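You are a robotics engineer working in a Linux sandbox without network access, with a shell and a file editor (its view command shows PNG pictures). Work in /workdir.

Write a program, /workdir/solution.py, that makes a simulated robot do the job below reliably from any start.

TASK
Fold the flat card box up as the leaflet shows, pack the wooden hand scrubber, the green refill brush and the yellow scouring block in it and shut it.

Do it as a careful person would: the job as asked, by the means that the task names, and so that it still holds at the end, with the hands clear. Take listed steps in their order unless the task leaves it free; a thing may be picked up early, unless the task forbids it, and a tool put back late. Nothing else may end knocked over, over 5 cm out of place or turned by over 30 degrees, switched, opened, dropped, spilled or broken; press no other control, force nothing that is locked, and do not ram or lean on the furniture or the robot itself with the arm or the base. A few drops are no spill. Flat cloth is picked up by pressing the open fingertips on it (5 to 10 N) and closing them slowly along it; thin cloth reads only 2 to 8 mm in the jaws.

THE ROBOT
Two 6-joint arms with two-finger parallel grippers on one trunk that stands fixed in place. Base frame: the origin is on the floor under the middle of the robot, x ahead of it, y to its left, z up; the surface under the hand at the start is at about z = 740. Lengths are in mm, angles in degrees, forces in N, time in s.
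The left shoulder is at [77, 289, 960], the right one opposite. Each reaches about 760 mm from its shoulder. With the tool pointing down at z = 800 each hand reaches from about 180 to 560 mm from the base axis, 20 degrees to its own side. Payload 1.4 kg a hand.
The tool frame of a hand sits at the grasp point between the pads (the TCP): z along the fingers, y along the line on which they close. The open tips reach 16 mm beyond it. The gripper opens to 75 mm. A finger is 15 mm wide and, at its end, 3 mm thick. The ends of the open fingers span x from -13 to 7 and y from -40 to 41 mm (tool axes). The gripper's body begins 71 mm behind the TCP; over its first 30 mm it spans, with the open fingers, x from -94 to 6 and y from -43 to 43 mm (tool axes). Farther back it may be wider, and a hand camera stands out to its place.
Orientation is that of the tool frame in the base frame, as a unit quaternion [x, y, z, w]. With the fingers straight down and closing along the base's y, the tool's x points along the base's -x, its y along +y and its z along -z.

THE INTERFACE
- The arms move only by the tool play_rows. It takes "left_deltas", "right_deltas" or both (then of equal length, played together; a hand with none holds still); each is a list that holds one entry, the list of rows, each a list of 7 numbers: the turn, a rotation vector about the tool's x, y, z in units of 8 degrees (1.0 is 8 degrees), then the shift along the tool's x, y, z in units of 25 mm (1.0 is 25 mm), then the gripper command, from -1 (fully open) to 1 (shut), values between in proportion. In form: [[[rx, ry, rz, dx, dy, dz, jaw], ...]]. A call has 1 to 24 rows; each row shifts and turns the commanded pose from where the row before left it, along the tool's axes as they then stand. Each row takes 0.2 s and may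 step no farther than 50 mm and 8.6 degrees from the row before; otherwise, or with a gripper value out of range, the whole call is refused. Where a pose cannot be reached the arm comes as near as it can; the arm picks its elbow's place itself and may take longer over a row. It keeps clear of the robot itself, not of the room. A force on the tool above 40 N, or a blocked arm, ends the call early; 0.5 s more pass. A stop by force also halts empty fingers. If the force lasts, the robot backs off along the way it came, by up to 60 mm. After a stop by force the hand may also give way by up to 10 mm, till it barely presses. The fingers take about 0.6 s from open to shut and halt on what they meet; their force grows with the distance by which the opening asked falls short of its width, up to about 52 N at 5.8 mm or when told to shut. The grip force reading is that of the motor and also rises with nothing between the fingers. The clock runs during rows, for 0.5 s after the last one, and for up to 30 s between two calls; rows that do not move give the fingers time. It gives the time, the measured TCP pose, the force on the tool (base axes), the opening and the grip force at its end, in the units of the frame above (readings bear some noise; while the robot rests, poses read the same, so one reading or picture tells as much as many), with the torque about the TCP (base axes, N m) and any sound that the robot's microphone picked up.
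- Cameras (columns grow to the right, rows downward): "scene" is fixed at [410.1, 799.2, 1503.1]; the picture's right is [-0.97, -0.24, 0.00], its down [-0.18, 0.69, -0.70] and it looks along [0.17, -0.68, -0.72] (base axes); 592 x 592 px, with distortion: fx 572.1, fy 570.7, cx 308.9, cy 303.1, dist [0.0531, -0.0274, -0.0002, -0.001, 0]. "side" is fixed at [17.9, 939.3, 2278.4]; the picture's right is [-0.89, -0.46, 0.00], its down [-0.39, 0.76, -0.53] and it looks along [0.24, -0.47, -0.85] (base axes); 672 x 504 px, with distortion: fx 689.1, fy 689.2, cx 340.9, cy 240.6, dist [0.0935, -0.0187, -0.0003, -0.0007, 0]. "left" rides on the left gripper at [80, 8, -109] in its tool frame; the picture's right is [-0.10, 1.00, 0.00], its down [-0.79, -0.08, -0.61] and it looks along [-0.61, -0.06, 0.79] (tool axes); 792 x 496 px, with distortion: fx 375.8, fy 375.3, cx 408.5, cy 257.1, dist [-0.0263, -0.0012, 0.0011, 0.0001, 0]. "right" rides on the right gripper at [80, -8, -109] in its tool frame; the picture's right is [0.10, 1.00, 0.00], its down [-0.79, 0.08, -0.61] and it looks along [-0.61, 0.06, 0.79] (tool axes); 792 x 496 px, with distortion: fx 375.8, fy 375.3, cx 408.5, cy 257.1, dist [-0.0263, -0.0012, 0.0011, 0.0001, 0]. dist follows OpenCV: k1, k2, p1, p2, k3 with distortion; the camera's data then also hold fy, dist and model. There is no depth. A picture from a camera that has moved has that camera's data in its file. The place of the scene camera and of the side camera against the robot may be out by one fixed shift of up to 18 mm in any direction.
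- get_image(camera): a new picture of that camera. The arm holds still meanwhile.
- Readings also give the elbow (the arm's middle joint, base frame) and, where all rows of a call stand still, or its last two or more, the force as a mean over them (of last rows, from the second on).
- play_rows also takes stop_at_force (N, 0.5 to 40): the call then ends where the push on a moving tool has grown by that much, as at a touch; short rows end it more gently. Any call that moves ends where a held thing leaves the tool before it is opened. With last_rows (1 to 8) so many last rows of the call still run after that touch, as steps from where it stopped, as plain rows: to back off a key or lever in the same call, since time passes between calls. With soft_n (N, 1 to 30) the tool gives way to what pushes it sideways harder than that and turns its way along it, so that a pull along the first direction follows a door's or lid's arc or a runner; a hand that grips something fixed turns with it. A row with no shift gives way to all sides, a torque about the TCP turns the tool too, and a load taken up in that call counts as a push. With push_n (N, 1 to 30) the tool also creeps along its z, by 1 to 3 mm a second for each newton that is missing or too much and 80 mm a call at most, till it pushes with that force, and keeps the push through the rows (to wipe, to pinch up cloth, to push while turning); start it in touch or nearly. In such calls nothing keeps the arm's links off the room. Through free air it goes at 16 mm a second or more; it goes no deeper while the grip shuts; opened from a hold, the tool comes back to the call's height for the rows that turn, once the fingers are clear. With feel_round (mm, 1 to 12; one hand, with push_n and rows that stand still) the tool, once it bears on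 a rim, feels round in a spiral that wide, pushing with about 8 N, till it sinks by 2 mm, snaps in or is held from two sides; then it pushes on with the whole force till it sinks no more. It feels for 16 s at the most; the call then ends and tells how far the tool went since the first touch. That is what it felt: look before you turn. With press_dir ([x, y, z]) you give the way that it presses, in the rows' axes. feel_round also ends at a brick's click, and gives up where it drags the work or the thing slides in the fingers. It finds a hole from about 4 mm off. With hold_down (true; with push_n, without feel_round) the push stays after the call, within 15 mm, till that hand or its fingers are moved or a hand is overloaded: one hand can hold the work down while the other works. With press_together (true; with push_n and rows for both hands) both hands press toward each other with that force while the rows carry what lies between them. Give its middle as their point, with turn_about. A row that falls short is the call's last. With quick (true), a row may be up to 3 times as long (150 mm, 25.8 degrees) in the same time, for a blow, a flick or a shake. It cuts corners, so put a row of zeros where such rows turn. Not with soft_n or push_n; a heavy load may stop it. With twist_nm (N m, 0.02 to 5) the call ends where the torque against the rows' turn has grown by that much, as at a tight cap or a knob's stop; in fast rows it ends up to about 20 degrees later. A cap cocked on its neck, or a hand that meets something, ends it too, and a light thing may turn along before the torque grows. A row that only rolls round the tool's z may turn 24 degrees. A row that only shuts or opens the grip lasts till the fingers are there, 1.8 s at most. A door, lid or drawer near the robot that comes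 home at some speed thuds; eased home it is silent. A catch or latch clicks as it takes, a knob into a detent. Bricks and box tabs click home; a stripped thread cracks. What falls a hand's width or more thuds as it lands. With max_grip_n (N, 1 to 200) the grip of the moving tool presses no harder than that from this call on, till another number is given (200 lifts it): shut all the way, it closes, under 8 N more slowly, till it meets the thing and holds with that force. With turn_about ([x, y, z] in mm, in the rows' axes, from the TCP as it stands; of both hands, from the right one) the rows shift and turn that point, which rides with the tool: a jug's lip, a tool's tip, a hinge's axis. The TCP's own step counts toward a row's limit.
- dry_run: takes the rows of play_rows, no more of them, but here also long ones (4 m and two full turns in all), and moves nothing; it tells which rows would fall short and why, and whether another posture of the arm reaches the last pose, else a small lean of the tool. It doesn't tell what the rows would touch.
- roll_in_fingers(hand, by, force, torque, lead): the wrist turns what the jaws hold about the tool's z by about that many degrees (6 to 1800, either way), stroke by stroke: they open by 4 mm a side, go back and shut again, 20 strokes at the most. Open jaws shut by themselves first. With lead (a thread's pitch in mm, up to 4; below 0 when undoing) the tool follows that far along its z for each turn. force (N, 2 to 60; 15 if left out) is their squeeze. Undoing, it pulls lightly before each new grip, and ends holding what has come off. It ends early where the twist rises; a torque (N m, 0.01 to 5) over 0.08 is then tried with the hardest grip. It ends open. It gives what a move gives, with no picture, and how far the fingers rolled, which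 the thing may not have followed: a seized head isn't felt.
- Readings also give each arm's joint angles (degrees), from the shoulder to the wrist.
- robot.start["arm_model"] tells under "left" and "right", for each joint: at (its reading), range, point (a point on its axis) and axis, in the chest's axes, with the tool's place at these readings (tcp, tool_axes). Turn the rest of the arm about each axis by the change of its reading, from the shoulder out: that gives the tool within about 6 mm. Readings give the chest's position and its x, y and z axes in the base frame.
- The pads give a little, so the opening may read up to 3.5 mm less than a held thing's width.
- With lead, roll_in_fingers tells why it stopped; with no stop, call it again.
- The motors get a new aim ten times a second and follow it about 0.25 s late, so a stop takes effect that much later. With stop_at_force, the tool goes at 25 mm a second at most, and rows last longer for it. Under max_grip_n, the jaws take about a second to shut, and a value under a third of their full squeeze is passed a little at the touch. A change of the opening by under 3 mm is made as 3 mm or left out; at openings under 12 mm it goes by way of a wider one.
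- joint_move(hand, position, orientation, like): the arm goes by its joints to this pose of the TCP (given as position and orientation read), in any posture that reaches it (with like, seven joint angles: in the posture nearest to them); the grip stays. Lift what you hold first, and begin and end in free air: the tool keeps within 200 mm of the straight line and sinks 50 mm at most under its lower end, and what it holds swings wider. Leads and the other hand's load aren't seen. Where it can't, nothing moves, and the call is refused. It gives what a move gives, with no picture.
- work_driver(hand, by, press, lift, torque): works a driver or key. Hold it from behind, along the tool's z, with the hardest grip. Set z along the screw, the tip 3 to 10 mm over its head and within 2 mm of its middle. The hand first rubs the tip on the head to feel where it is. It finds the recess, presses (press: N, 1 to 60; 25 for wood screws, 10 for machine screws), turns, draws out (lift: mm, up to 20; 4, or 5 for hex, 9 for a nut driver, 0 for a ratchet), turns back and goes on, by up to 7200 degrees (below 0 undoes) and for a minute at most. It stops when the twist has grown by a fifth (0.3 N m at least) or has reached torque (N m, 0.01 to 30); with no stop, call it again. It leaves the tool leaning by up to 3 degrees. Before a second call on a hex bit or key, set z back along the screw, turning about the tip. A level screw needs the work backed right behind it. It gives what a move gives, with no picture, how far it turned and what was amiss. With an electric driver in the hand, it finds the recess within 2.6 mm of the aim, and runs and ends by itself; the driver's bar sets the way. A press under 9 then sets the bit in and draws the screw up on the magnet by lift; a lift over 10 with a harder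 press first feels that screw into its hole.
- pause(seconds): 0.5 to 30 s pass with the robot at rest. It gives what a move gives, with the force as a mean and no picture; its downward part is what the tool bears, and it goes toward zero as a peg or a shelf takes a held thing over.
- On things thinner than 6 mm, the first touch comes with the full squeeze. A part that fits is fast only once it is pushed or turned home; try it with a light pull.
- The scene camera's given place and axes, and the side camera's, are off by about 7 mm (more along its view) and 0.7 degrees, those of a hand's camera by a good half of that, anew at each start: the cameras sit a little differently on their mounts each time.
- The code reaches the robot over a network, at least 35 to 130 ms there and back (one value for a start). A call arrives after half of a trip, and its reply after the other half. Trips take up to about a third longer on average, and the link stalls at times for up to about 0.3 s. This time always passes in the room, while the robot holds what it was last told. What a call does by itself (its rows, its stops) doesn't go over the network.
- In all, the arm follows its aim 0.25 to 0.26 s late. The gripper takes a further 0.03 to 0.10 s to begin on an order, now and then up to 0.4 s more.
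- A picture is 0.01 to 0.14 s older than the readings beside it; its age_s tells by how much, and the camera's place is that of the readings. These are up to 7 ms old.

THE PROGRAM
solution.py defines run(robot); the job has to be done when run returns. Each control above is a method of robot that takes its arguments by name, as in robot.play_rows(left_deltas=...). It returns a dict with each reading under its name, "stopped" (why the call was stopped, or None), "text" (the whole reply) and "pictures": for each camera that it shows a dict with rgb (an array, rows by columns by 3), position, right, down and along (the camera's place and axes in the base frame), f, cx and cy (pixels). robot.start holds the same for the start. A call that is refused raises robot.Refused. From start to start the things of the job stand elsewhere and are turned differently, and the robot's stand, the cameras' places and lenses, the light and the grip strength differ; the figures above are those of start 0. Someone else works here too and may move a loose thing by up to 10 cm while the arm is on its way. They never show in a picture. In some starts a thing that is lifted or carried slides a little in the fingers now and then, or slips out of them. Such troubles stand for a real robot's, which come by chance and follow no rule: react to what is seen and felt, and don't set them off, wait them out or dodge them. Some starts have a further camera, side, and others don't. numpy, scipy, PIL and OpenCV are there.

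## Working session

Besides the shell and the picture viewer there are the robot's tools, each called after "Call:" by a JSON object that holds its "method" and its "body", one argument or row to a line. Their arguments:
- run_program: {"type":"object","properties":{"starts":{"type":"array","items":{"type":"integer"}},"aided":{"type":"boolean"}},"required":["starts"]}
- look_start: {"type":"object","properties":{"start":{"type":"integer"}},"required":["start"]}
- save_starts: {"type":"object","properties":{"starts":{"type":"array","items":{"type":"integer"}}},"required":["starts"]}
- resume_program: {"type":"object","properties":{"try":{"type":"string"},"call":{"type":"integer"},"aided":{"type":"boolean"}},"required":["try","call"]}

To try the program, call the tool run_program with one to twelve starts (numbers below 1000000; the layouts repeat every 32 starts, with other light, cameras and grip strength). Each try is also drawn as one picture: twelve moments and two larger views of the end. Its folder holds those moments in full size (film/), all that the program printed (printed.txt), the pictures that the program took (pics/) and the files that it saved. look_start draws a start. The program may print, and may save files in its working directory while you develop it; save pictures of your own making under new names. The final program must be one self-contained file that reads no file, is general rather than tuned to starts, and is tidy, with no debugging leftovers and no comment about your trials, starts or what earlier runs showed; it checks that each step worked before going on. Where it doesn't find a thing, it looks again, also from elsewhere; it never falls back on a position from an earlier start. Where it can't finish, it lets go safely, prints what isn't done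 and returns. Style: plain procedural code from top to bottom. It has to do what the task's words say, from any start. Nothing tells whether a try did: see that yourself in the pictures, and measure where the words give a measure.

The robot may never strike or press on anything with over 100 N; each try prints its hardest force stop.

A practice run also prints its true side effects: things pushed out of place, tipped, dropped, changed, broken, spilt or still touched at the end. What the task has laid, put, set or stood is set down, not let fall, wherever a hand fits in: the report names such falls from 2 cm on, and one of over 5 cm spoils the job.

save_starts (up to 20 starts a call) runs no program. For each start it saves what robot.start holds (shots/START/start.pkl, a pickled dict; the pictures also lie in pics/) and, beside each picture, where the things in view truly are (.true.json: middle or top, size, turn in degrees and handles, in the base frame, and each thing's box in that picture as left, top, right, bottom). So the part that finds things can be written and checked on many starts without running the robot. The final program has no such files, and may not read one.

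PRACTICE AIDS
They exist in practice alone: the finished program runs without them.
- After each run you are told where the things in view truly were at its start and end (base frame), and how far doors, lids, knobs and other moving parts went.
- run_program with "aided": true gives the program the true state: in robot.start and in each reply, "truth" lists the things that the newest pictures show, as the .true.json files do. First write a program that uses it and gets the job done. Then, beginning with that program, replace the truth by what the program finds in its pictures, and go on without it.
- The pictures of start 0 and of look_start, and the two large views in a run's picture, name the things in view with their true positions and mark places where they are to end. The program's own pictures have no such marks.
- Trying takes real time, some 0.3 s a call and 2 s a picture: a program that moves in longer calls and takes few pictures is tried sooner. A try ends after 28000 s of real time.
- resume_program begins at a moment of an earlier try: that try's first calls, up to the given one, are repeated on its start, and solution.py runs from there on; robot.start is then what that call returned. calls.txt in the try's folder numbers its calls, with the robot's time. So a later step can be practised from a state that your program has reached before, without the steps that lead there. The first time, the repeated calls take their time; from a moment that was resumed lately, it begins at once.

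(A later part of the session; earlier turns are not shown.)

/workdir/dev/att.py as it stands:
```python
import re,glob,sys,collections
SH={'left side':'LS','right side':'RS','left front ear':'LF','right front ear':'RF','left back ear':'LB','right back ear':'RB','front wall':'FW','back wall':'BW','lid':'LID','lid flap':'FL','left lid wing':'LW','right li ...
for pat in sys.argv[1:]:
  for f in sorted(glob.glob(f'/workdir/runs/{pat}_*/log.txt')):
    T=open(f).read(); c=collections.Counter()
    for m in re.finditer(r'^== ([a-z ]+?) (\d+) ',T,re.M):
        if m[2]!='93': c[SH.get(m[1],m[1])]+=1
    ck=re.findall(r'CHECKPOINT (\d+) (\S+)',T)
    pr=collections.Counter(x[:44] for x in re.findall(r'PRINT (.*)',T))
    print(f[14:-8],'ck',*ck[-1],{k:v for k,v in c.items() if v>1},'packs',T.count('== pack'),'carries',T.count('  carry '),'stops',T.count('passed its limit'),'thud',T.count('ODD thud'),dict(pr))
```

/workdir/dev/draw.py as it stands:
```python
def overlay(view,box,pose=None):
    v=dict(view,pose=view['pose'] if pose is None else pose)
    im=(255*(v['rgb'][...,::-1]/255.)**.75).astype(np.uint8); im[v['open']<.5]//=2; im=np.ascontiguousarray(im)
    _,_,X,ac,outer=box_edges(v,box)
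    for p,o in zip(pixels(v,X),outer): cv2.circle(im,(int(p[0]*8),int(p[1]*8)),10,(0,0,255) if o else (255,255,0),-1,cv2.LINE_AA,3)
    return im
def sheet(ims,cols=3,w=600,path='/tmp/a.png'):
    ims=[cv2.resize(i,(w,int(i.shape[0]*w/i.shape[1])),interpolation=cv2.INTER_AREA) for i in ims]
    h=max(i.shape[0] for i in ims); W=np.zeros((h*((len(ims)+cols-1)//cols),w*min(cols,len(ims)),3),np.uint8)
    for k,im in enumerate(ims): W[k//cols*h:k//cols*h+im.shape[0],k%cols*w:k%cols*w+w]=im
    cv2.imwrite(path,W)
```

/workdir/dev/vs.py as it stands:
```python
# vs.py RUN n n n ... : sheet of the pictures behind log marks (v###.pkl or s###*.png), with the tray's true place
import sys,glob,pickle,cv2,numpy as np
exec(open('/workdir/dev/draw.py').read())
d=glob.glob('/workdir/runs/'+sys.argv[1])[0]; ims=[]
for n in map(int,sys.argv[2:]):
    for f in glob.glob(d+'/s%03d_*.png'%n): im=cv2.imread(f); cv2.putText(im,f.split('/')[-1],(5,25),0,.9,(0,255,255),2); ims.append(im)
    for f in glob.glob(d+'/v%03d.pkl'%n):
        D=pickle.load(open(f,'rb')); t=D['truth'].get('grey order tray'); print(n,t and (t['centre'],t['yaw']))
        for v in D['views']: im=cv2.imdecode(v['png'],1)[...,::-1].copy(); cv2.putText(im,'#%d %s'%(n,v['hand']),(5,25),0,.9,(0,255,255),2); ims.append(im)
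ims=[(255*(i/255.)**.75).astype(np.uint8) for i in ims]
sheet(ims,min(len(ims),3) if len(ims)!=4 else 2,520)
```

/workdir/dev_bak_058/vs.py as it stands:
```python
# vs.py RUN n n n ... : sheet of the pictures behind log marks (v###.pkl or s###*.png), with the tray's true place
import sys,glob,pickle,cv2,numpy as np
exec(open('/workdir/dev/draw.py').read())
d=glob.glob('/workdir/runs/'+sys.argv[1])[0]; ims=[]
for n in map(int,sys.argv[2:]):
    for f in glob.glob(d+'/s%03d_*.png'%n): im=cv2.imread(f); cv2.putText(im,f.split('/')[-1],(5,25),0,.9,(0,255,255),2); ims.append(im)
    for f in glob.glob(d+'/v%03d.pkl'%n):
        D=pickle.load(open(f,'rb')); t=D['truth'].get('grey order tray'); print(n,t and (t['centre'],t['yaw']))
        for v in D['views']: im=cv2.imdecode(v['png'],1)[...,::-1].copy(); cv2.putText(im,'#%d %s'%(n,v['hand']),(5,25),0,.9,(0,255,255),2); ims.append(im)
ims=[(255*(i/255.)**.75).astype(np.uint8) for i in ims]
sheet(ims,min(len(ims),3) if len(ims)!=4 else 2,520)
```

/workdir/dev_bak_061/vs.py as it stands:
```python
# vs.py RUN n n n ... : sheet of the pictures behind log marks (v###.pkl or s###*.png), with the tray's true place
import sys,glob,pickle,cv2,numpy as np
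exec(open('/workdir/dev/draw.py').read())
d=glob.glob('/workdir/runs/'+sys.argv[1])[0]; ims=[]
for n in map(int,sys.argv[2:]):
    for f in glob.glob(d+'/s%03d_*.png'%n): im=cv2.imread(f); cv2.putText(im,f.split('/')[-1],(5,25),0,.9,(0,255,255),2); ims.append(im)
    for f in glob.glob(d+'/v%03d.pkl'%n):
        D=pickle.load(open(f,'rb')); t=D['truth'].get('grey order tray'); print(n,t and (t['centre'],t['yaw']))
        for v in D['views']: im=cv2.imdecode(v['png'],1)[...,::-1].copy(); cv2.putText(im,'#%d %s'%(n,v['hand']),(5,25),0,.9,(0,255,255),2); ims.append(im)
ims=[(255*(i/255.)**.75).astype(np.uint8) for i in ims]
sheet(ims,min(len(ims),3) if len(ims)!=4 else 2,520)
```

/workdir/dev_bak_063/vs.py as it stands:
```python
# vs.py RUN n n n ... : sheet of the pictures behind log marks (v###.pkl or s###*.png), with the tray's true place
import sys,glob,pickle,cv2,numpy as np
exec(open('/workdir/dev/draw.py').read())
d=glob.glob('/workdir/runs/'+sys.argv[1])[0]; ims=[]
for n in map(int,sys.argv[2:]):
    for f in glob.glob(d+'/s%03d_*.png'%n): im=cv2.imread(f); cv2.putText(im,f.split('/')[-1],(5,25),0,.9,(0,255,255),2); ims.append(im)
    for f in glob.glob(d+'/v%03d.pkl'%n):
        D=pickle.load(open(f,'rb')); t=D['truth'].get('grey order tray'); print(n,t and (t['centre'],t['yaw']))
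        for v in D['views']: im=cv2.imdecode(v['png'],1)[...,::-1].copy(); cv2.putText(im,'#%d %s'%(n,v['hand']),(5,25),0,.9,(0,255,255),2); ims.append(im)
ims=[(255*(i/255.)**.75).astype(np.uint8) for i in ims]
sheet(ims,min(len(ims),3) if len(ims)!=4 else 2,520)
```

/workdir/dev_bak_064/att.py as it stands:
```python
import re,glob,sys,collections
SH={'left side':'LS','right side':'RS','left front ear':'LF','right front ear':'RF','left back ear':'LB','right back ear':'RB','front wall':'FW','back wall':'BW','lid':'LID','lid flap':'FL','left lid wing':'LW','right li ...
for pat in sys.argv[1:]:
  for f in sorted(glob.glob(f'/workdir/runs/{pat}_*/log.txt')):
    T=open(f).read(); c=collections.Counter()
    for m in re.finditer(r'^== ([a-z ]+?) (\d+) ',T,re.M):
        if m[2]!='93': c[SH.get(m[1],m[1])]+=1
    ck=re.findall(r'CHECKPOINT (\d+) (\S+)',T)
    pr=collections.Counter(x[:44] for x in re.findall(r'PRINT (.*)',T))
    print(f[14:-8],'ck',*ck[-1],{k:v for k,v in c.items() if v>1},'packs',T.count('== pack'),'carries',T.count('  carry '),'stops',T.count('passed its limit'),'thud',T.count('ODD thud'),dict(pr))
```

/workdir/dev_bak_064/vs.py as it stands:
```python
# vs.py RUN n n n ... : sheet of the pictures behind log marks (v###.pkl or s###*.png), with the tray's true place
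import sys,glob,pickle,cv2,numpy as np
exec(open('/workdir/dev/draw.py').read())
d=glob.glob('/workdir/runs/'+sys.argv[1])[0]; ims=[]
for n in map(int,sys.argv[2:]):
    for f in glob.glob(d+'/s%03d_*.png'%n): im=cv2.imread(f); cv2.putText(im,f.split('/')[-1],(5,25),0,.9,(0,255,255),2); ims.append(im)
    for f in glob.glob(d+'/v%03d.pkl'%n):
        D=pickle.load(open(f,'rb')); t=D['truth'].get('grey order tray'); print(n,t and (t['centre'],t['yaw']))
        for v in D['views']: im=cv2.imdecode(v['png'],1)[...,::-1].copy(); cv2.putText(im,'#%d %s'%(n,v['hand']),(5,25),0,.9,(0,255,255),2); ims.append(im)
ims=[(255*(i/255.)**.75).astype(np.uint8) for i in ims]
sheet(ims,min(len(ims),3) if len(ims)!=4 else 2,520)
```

```bash
cd /workdir; python3 dev/att.py 065; cut -c1-230 runs/065_start119/log.txt | sed -n '/CHECKPOINT 3/,$p' | head -70
```

```text
065_start100 ck 10 2208.8 {'BW': 5, 'LW': 5, 'RW': 4} packs 3 carries 10 stops 0 thud 0 {'the left hand is far off its path': 1, 'the box has moved': 6}
065_start101 ck 9 1638.0 {'LS': 2, 'LID': 10} packs 5 carries 9 stops 1 thud 0 {'the left arm was held up': 1, 'the yellow scouring block has slipped from t': 1, 'the wooden hand scrubber is not to be seen a': 1, 'the lid does not go down': 3, 'the lid could not be folded. Not done: shutt': 1}
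065_start110 ck 9 1553.0 {'LS': 2, 'LID': 10} packs 3 carries 8 stops 0 thud 0 {'the right hand is far off its path': 1, 'the box has moved': 1, 'the lid does not go down': 3, 'the lid could not be folded. Not done: shutt': 1}
065_start112 ck 10 1755.1 {} packs 3 carries 6 stops 0 thud 0 {}
065_start113 ck 10 2421.7 {'LS': 3, 'FW': 2} packs 5 carries 10 stops 0 thud 0 {'the green refill brush is not between the fi': 1}
065_start116 ck 10 1824.3 {'RF': 2} packs 3 carries 6 stops 0 thud 0 {'the right hand is far off its path': 1}
065_start118 ck 10 1942.9 {'LS': 4} packs 3 carries 6 stops 3 thud 0 {'the left arm was held up': 3}
065_start119 ck 4 1126.4 {'LS': 4} packs 0 carries 7 stops 1 thud 1 {'the left hand is far off its path': 2, 'the left arm was held up': 2, 'the left side is not between the fingers': 2, 'the right side is not between the fingers': 4, 'the right arm was held up': 3, 'the right arm was held up. Not done: folding': 1}
065_start120 ck 10 1717.3 {'RW': 2} packs 3 carries 6 stops 0 thud 0 {}
065_start127 ck 10 1722.5 {} packs 4 carries 7 stops 0 thud 0 {}
065_start128 ck 3 995.0 {'LS': 4, 'FW': 10} packs 0 carries 6 stops 1 thud 0 {'the right hand is far off its path': 2, 'the inner wall is not between the fingers': 10, 'the right arm was held up': 1, 'the front wall could not be folded. Not done': 1}
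065_start129 ck 10 1689.2 {} packs 3 carries 6 stops 0 thud 0 {}
CHECKPOINT 3 925.9 real 1266 cpu 56 ['248656', '242760']
  in place front wall -12.78
  place [380 100   0] -0.24
  route [407.6  95.7 -96.1] [380 100   0] [ 0.5 -1.  -0.7] [40. 65. 68. 68. 68. 68. 68. 69. 63. 57. 47. 51.]
  carry right right side [ 30.   -9.6 -26.   -0.5] 4 -0.05
  #36 glance right 87/89 at 408 97 -96 err [-9.6  0.9 -0.2]
 [0N 2.0] [1N 2.0] [1N 2.0] [1N 2.0] [1N 2.0] [1N 2.0] [0N 2.0] [0N 2.0]    led tip [98.1 -9.9 32. ] F [ 6.  5. -1.]
  #37 look 0.74 at 374 91 -1 err [-9.6  1.2 -0. ] LS=88 RS=89 LF=83(86) RF=86 LB=91 RB=91(88)
== front wall 0 right [ 8.1  0.  -0.9 -0.1] 10 -0.29
  #38 glance left 48/60 at 373 92 -1 err [-10.3   2.3  -0.5]
    holds tip [16.2 52.2  5.3] F [-3.  6. 27.]
  #39 glance right 56/64 at 371 90 -1 err [-13.2   1.7   0.2]
    table tip [   0.1 -192.7   -0.6] F [ 2.  0. 10.]
    bears tip [  -0.5 -191.    -0.3] F [ -5. -14.   3.]
    pried tip [  -1.5 -184.7   68.7] F [ 4.  3. -1.]
 [1N 0.0]    k1 2N gap 0 tip [  -0.9 -168.4   32.6] F [ 0. -1. -3.]
 [2N 0.0]    k2 2N gap 0 tip [  -1.  -145.3   26.5] F [ 3. -2. -1.]
 [3N 0.0]    k3 2N gap 0 tip [   0.2 -121.9   55.1] F [-0. -4. -2.]
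 [2N 35.6]    k4 2N gap 36 tip [ -0.5 -75.6  67.3] F [-6. -2.  2.]
    k5 3N gap 47 tip [  0.9 -67.   59.1] F [-5. -1.  4.]
    k6 5N gap 42 tip [ -0.8 -63.   48.5] F [-2. -4.  8.]
  ODD None stopped in row 7 (right hand): the held thing left the tool; the commanded pose is now the measured one []
  ODD None stopped in row 1 (right hand): the held thing left the tool; the commanded pose is now the measured one []
    k7 6N gap 31 tip [ -1.  -66.2  42. ] F [ 1. -3. 10.]
    k8 6N gap 21 tip [ -1.  -69.6  39.1] F [-3. -9.  9.]
    k9 7N gap 18 tip [ -1.  -70.9  37.2] F [-3. -8. 11.]
    k10 7N gap 26 tip [ -1.3 -66.8  23.1] F [ 2. -4. 10.]
    down 27 tip [  1.1 -69.6  16. ] F [3. 4. 5.]
    squeezed gap 14.5 tip [  1.5 -73.1  24.7] F [4. 3. 1.]
    strip 10 gap 14.5 grip 12 tip [  0.1 -73.4  15.9] F [ 1.  1. 11.]
    strip 16 gap 14.5 grip 12 tip [  1.1 -74.2  18.3] F [-0.  1.  9.]
    strip 22 gap 14.5 grip 11 tip [ -0.1 -72.4  18.8] F [-1.  0. 14.]
    squeezed gap 8.2 tip [ -1.8 -74.9  18.1] F [1. 1. 4.]
    strip 10 gap 8.9 grip 18 tip [ -2.6 -73.5  18.1] F [ 1.  0. 13.]
    strip 16 gap 8.9 grip 18 tip [ -1.7 -73.6  17.8] F [ 1.  1. 18.]
  ODD click, click None []
    strip 22 gap 9.2 grip 17 tip [ -3.7 -74.2  15.4] F [ 1.  1. 23.]
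  #40 look 0.81 at 382 87 -1 err [-7.8 -0.2 -0. ] LS=90 RS=90 LF=83(90) RF=86(90) LB=91 RB=91(88) FW=90 WT=84(80) IW=96(99)
CHECKPOINT 4 1126.4 real 1581 cpu 65 ['248656', '242776']
== back wall 0 left left side [ 30.  -15.1  26.2  -0.8] -0.88
  #41 glance left 59/64 at 379 91 -1 err [-10.1   3.1  -0.1]
PRINT the left side is not between the fingers
  #42 look 0.89 at 352 87 -5 err [-12.6   1.   -0.1] LS=90 RS=90 LF=83(90) RF=86(90) LB=91 RB=91 FW=90 WT=84 IW=96
  in place back wall -1.85
  place [390 110 -35] -0.32
  route [352.4  87.4  -4.7] [390 110 -35] [0.9 0.3 0.3] [55. 56. 57. 58. 59. 60. 61. 63. 65. 67. 69. 71.]
  carry left left side [30.   0.2  0.  -0.2] 2 -0.0
  #43 glance left 53/56 at 354 88 -4 err [-11.    1.7   0.4]
PRINT the left side is not between the fingers
  #44 look 0.88 at 307 96 -15 err [-13.7   3.3   0.1] LS=90 RS=90 LF=83(90) RF=86(90) LB=91 RB=91(88) FW=90 WT=84 IW=96
  in place back wall -1.35
  place [390 110 -35] -0.32
  route [307.   96.  -14.8] [390 110 -35] [16.6 -0.2 23.3] [18. 30. 43. 55. 64. 70. 74. 74. 74. 72. 71. 71.]
  carry left right side [30.   0.1  0.   0.3] 4 -0.0
  #45 glance left 39/44 at 314 96 -15 err [-6.1  2.9 -0.8]
PRINT the right side is not between the fingers
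  #46 look 0.65 at 273 112 -16 err [-14.7   2.2  -0.4] LS=90 RS=90 LF=83 RF=86(90) LB=91 RB=91(88) FW=90 WT=84 IW=96
  in place back wall -1.33
  place [390 110 -35] -0.32
  route [272.5 112.  -15.7] [390 110 -35] [120.   0.  30.] [ 16.  55.  85.  95. 107. 120. 118. 120. 122. 120.  95.  71.]
  carry left right side [30.  11.4 12.1 -0.9] 4 -0.02
  #47 glance left 26/36 at 277 110 -16 err [-10.    0.7  -0.8]
PRINT the right side is not between the fingers
  #48 look 0.75 at 246 116 -15 err [-16.3   1.6  -0.4] LS=90 RS=90 LF=83 RF=86(90) LB=91 RB=91(88) FW=90 WT=84 IW=96
  in place back wall -1.7
  place [390 110 -35] -0.32
  route [245.8 116.3 -14.6] [390 110 -35] [ 45.8   0.6 -26.7] [11. 11. 11. 19. 34. 48. 59. 65. 69. 70. 71. 71.]
  carry left right side [30.  -0.1  0.1 -0.7] 4 -0.0
  #49 glance left 23/29 at 252 114 -15 err [-10.3  -0.4  -0.8]
  ODD thud None []
```

```bash
cd /workdir; cut -c1-260 runs/065_start119/log.txt | sed -n '/CHECKPOINT 0/,/CHECKPOINT 3/p' | grep -v "glance\|holds\|table tip" | head -70; cd dev; python3 vs.py ../runs/065_start119 41 43 45 47
```

```text
CHECKPOINT 0 128.1 real 148 cpu 17 ['248656', '241608']
== left side 151 left [ 7.7  0.9  1.  -0.7 32.5  1.4] -0.79
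    bears tip [-154.9   -0.6   -0.1] F [-15.   0.   4.]
    pried tip [-166.5    3.1   36.4] F [ 3. -1. -0.]
    bears tip [-160.7   -0.7    1.4] F [-23.   5.  26.]
 [0 3.0N r64]PRINT the left hand is far off its path
  #3 look 0.77 at 470 175 -17 err [-11.5   2.6  -0. ] LF=1 LB=1
== left side 151 left [ 7.6  0.4  1.  -0.9 35.5  0.1] -0.76
    bears tip [-155.2   -1.    -0.4] F [-18.   0.   4.]
    pried tip [-167.5    1.5   35.4] F [ 4. -0. -2.]
    bears tip [-115.8    6.3   22.4] F [1. 1. 1.]
 [48 3.0N r27]PRINT the left hand is far off its path
  #6 look 0.74 at 479 169 -20 err [-11.    2.3   0.1] LS=2 LF=-6(0) LB=2
== left side 151 left [ 8.3  0.2  0.5  0.6 38.3 -0.1] -0.76
  ODD None stopped in row 3 (left hand): the force on the tool passed its limit at 40 N (the readings are from after the stop); the commanded pose is now the measured one []
      ['work', 'fold_side', 'pry', 'bear', 'follow'] (array([  7.5,  28.1, 126.2,  18.8,  87.4,  80.2]), [0.0, 1.0, 4.2]) (array([38.4, 63.1, 65.7, 19.6, 69.1, 36.8]), [0.1, -2.6, 4.9])
PRINT the left arm was held up
  #9 look 0.68 at 477 170 -20 err [-11.3   2.5  -0.1] LS=2 LF=-3(0) LB=1
  in place left side -0.78
  place [450.  110.3 -20.2] -0.63
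  drag left [-27.2 -60.   -0. ] [  -0.1   39.7 -107.5] -0.0
  #11 look 0.74 at 462 129 -20 err [-11.   2.   0.] LS=2 LF=-3(0) LB=1
== left side 151 left [ 7.5  1.3  0.7 -3.2 31.9  0.4] -0.73
    bears tip [-154.8    1.5    0.1] F [-16.  -0.   4.]
    pried tip [-167.3    3.5   37.2] F [ 3. -1. -2.]
    bears tip [-157.7    2.1    1.2] F [-18.   4.  20.]
 [0 3.0N r61] [20 2.8N r44] [36 3.0N r43] [61 1.9N r40] [78 2.0N r40] [89 2.3N r38] [102 2.8N r38] [120 2.8N r39] [137 3.4N r38] [148 6.4N r39] [149 7.4N r39] [150 8.2N r39]    over tip [-63.5   5.2  23.7] F [-7.  2. 14.]
  #14 look 0.88 at 463 129 -21 err [-10.5   1.7   0.2] LS=84(87) LF=-15 LB=-14
  in place right side -11.52
  place [405 100 -95] -0.5
  route [462.6 128.6 -20.9] [405 100 -95] [ 0.5 -1.  -0.7] [58. 58. 64. 73. 73. 71. 71. 71. 71. 65. 45. 17.]
  carry left left side [30.  -0.1  0.2  0.5] 4 -0.0
 [0N 2.0] [0N 2.0] [1N 2.0] [1N 2.0]    led tip [-100.4    1.2   32. ] F [-0. -3. -0.]
  #16 look 0.78 at 403 100 -95 err [-11.4   1.9   0. ] LS=84 LF=-14 LB=-15
== right side 151 right [ 8.2 -0.1 -0.4  0.3 37.9  0.1] -0.51
    bears tip [153.6  -0.4  -0.5] F [16. -5.  2.]
    pried tip [167.7  -0.5  34.9] F [-4.  4. -2.]
    bears tip [144.6  -2.2   1.1] F [ 5. -1.  1.]
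 [4 3.0N r48] [19 3.4N r47] [29 4.4N r46] [48 5.0N r44] [68 4.8N r41] [87 4.7N r40] [106 4.2N r40] [125 3.0N r41] [139 4.8N r40] [144 6.8N r40] [145 8.4N r40] [147 9.5N r41] [148 10.3N r41] [149 10.8N r41]    over tip [62.4 -0.5 21.6] F [ 8. -2. 12.]
  #19 look 0.86 at 406 97 -95 err [-12.6   2.7  -0.2] LS=85 RS=86 LF=-14 RF=-18 LB=-14 RB=-16
CHECKPOINT 1 616.9 real 838 cpu 43 ['248656', '242760']
== left front ear 160 left [ -1.5  27.6  92.6 -38.8 -16.1 -25.1] -0.7
 [-2 0.0N] [31 1.0N] [63 1.2N] [95 0.9N] [128 0.8N] [160 0.6N]    over tip [-75.6 -30.4  12.2] F [ 0.  2. -2.]
  #22 look 0.73 at 408 97 -95 err [-10.8   2.1  -0.2] LS=75 RS=89 LF=83(86) RF=-16 LB=-15 RB=-17
== left back ear 160 left [ -0.8  31.4  58.2   4.8  -8.3 -95.5] -0.35
 [-2 0.2N] [30 0.5N] [63 0.2N] [95 0.1N] [128 0.4N] [160 0.0N]    over tip [-78.1  26.9   6.2] F [-1. -1. -2.]
  #25 look 0.79 at 407 96 -95 err [-11.4   0.9   0. ] LS=80 RS=87 LF=84(86) RF=-19 LB=92 RB=-16
== right front ear 160 right [ 12.2 -45.  142.6 -23.3  -6.5 -52.3] -0.69
 [-6 0.3N] [27 0.6N] [60 1.1N] [94 1.2N] [127 0.8N] [160 0.6N]    over tip [ 78.5 -33.4  11. ] F [ 4. -3.  1.]
  #28 look 0.85 at 410 96 -96 err [-9.4  1.5 -0.4] LS=81 RS=79(82) LF=84 RF=83(86) LB=94(90) RB=-16
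== right back ear 160 right [  0.8 -41.1 -10.3  -7.1   8.2  -7. ] -0.78
 [-4 0.0N] [29 0.2N] [62 0.3N] [95 0.5N] [127 0.0N] [160 0.0N]    over tip [77.5 30.6  8.3] F [-1.  1. -2.]
  #31 look 0.82 at 408 97 -95 err [-11.4   3.   -0.2] LS=81 RS=75(78) LF=83(86) RF=84(86) LB=94(90) RB=93(88)
CHECKPOINT 2 866.8 real 1194 cpu 54 ['248656', '242760']
== left side 93 left left side [30.  -0.1  0.2  0.5] -0.0
 [0N 2.0]    led tip [-93.8  -1.3  32.7] F [-2. -4.  1.]
  #33 look 0.85 at 408 94 -96 err [-10.7   1.5  -0.2] LS=88 RS=78 LF=82(86) RF=83(86) LB=94(90) RB=92(88)
== right side 93 right right side [30.  -0.2 -0.1 -0.5] -0.0
 [0N 2.0]    led tip [95.9 -0.5 32.1] F [ 6. -6.  0.]
  #35 look 0.89 at 408 96 -96 err [-9.8  0.1 -0.3] LS=88 RS=88 LF=82(86) RF=83(86) LB=94(90) RB=94(88)
CHECKPOINT 3 925.9 real 1266 cpu 56 ['248656', '242760']
41 None
43 None
45 None
47 None
```

View /tmp/a.png

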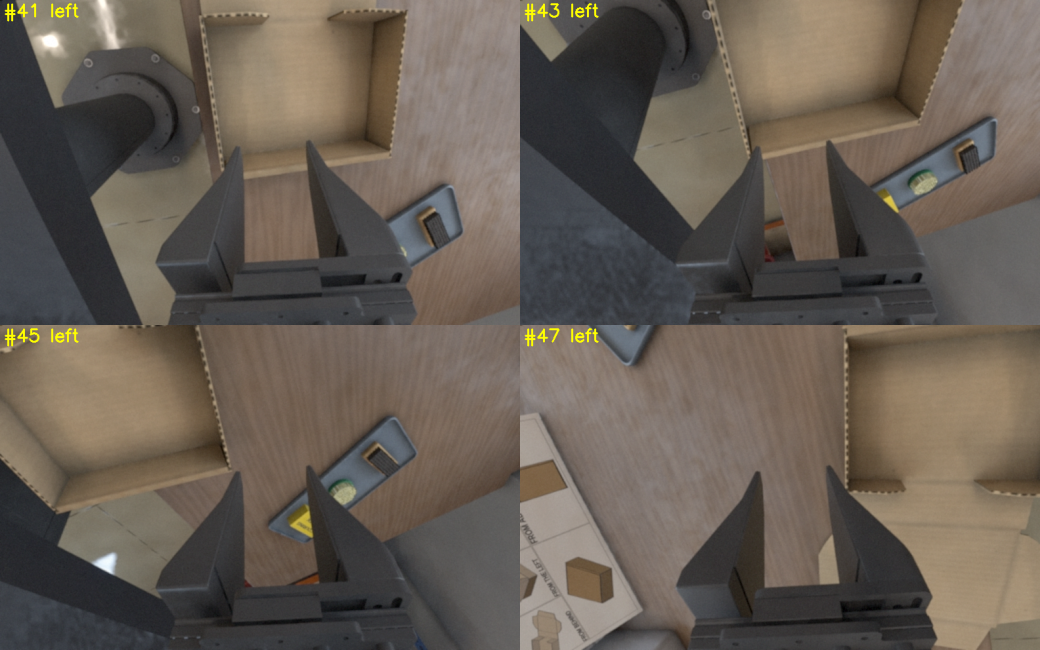

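```bash
cd /workdir; wc -l dev/*.py; cat dev/parts.txt
```

```text
   197 dev/a_geom.py
    26 dev/astcheck.py
    10 dev/att.py
   166 dev/b_move.py
   282 dev/c_model.py
     9 dev/cl.py
   633 dev/d_fold.py
    11 dev/draw.py
    11 dev/ds.py
   195 dev/e_pack.py
    10 dev/ed.py
    14 dev/f1.py
    19 dev/f2.py
     6 dev/f3.py
    15 dev/f4.py
     6 dev/f5.py
    87 dev/f_shut.py
     9 dev/final.py
   210 dev/g_see.py
   171 dev/h_start.py
    72 dev/harness.py
   122 dev/i_items.py
    60 dev/j_look.py
   124 dev/k_main.py
    16 dev/m17.py
    18 dev/m17b.py
    16 dev/m17c.py
     9 dev/m2.py
    23 dev/m3.py
    36 dev/maps.py
    33 dev/mk0.py
    14 dev/mksum.py
    30 dev/mock.py
    38 dev/mock2.py
    10 dev/off.py
    27 dev/pk.py
    15 dev/realviews.py
    14 dev/sheet.py
     8 dev/sub.py
    12 dev/t1.py
     9 dev/t10.py
     7 dev/t11.py
     8 dev/t12.py
     4 dev/t13.py
     9 dev/t14.py
     6 dev/t15.py
    12 dev/t16.py
    13 dev/t17.py
    15 dev/t2.py
    11 dev/t3.py
    19 dev/t4.py
     9 dev/t5.py
     6 dev/t6.py
    16 dev/t7.py
    16 dev/t8.py
    12 dev/t9.py
    28 dev/vlib.py
    11 dev/vs.py
    16 dev/x1.py
    18 dev/x2.py
    13 dev/x3.py
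    13 dev/x4.py
  3055 total
a_geom.py b_move.py c_model.py g_see.py h_start.py i_items.py j_look.py d_fold.py e_pack.py f_shut.py k_main.py
```

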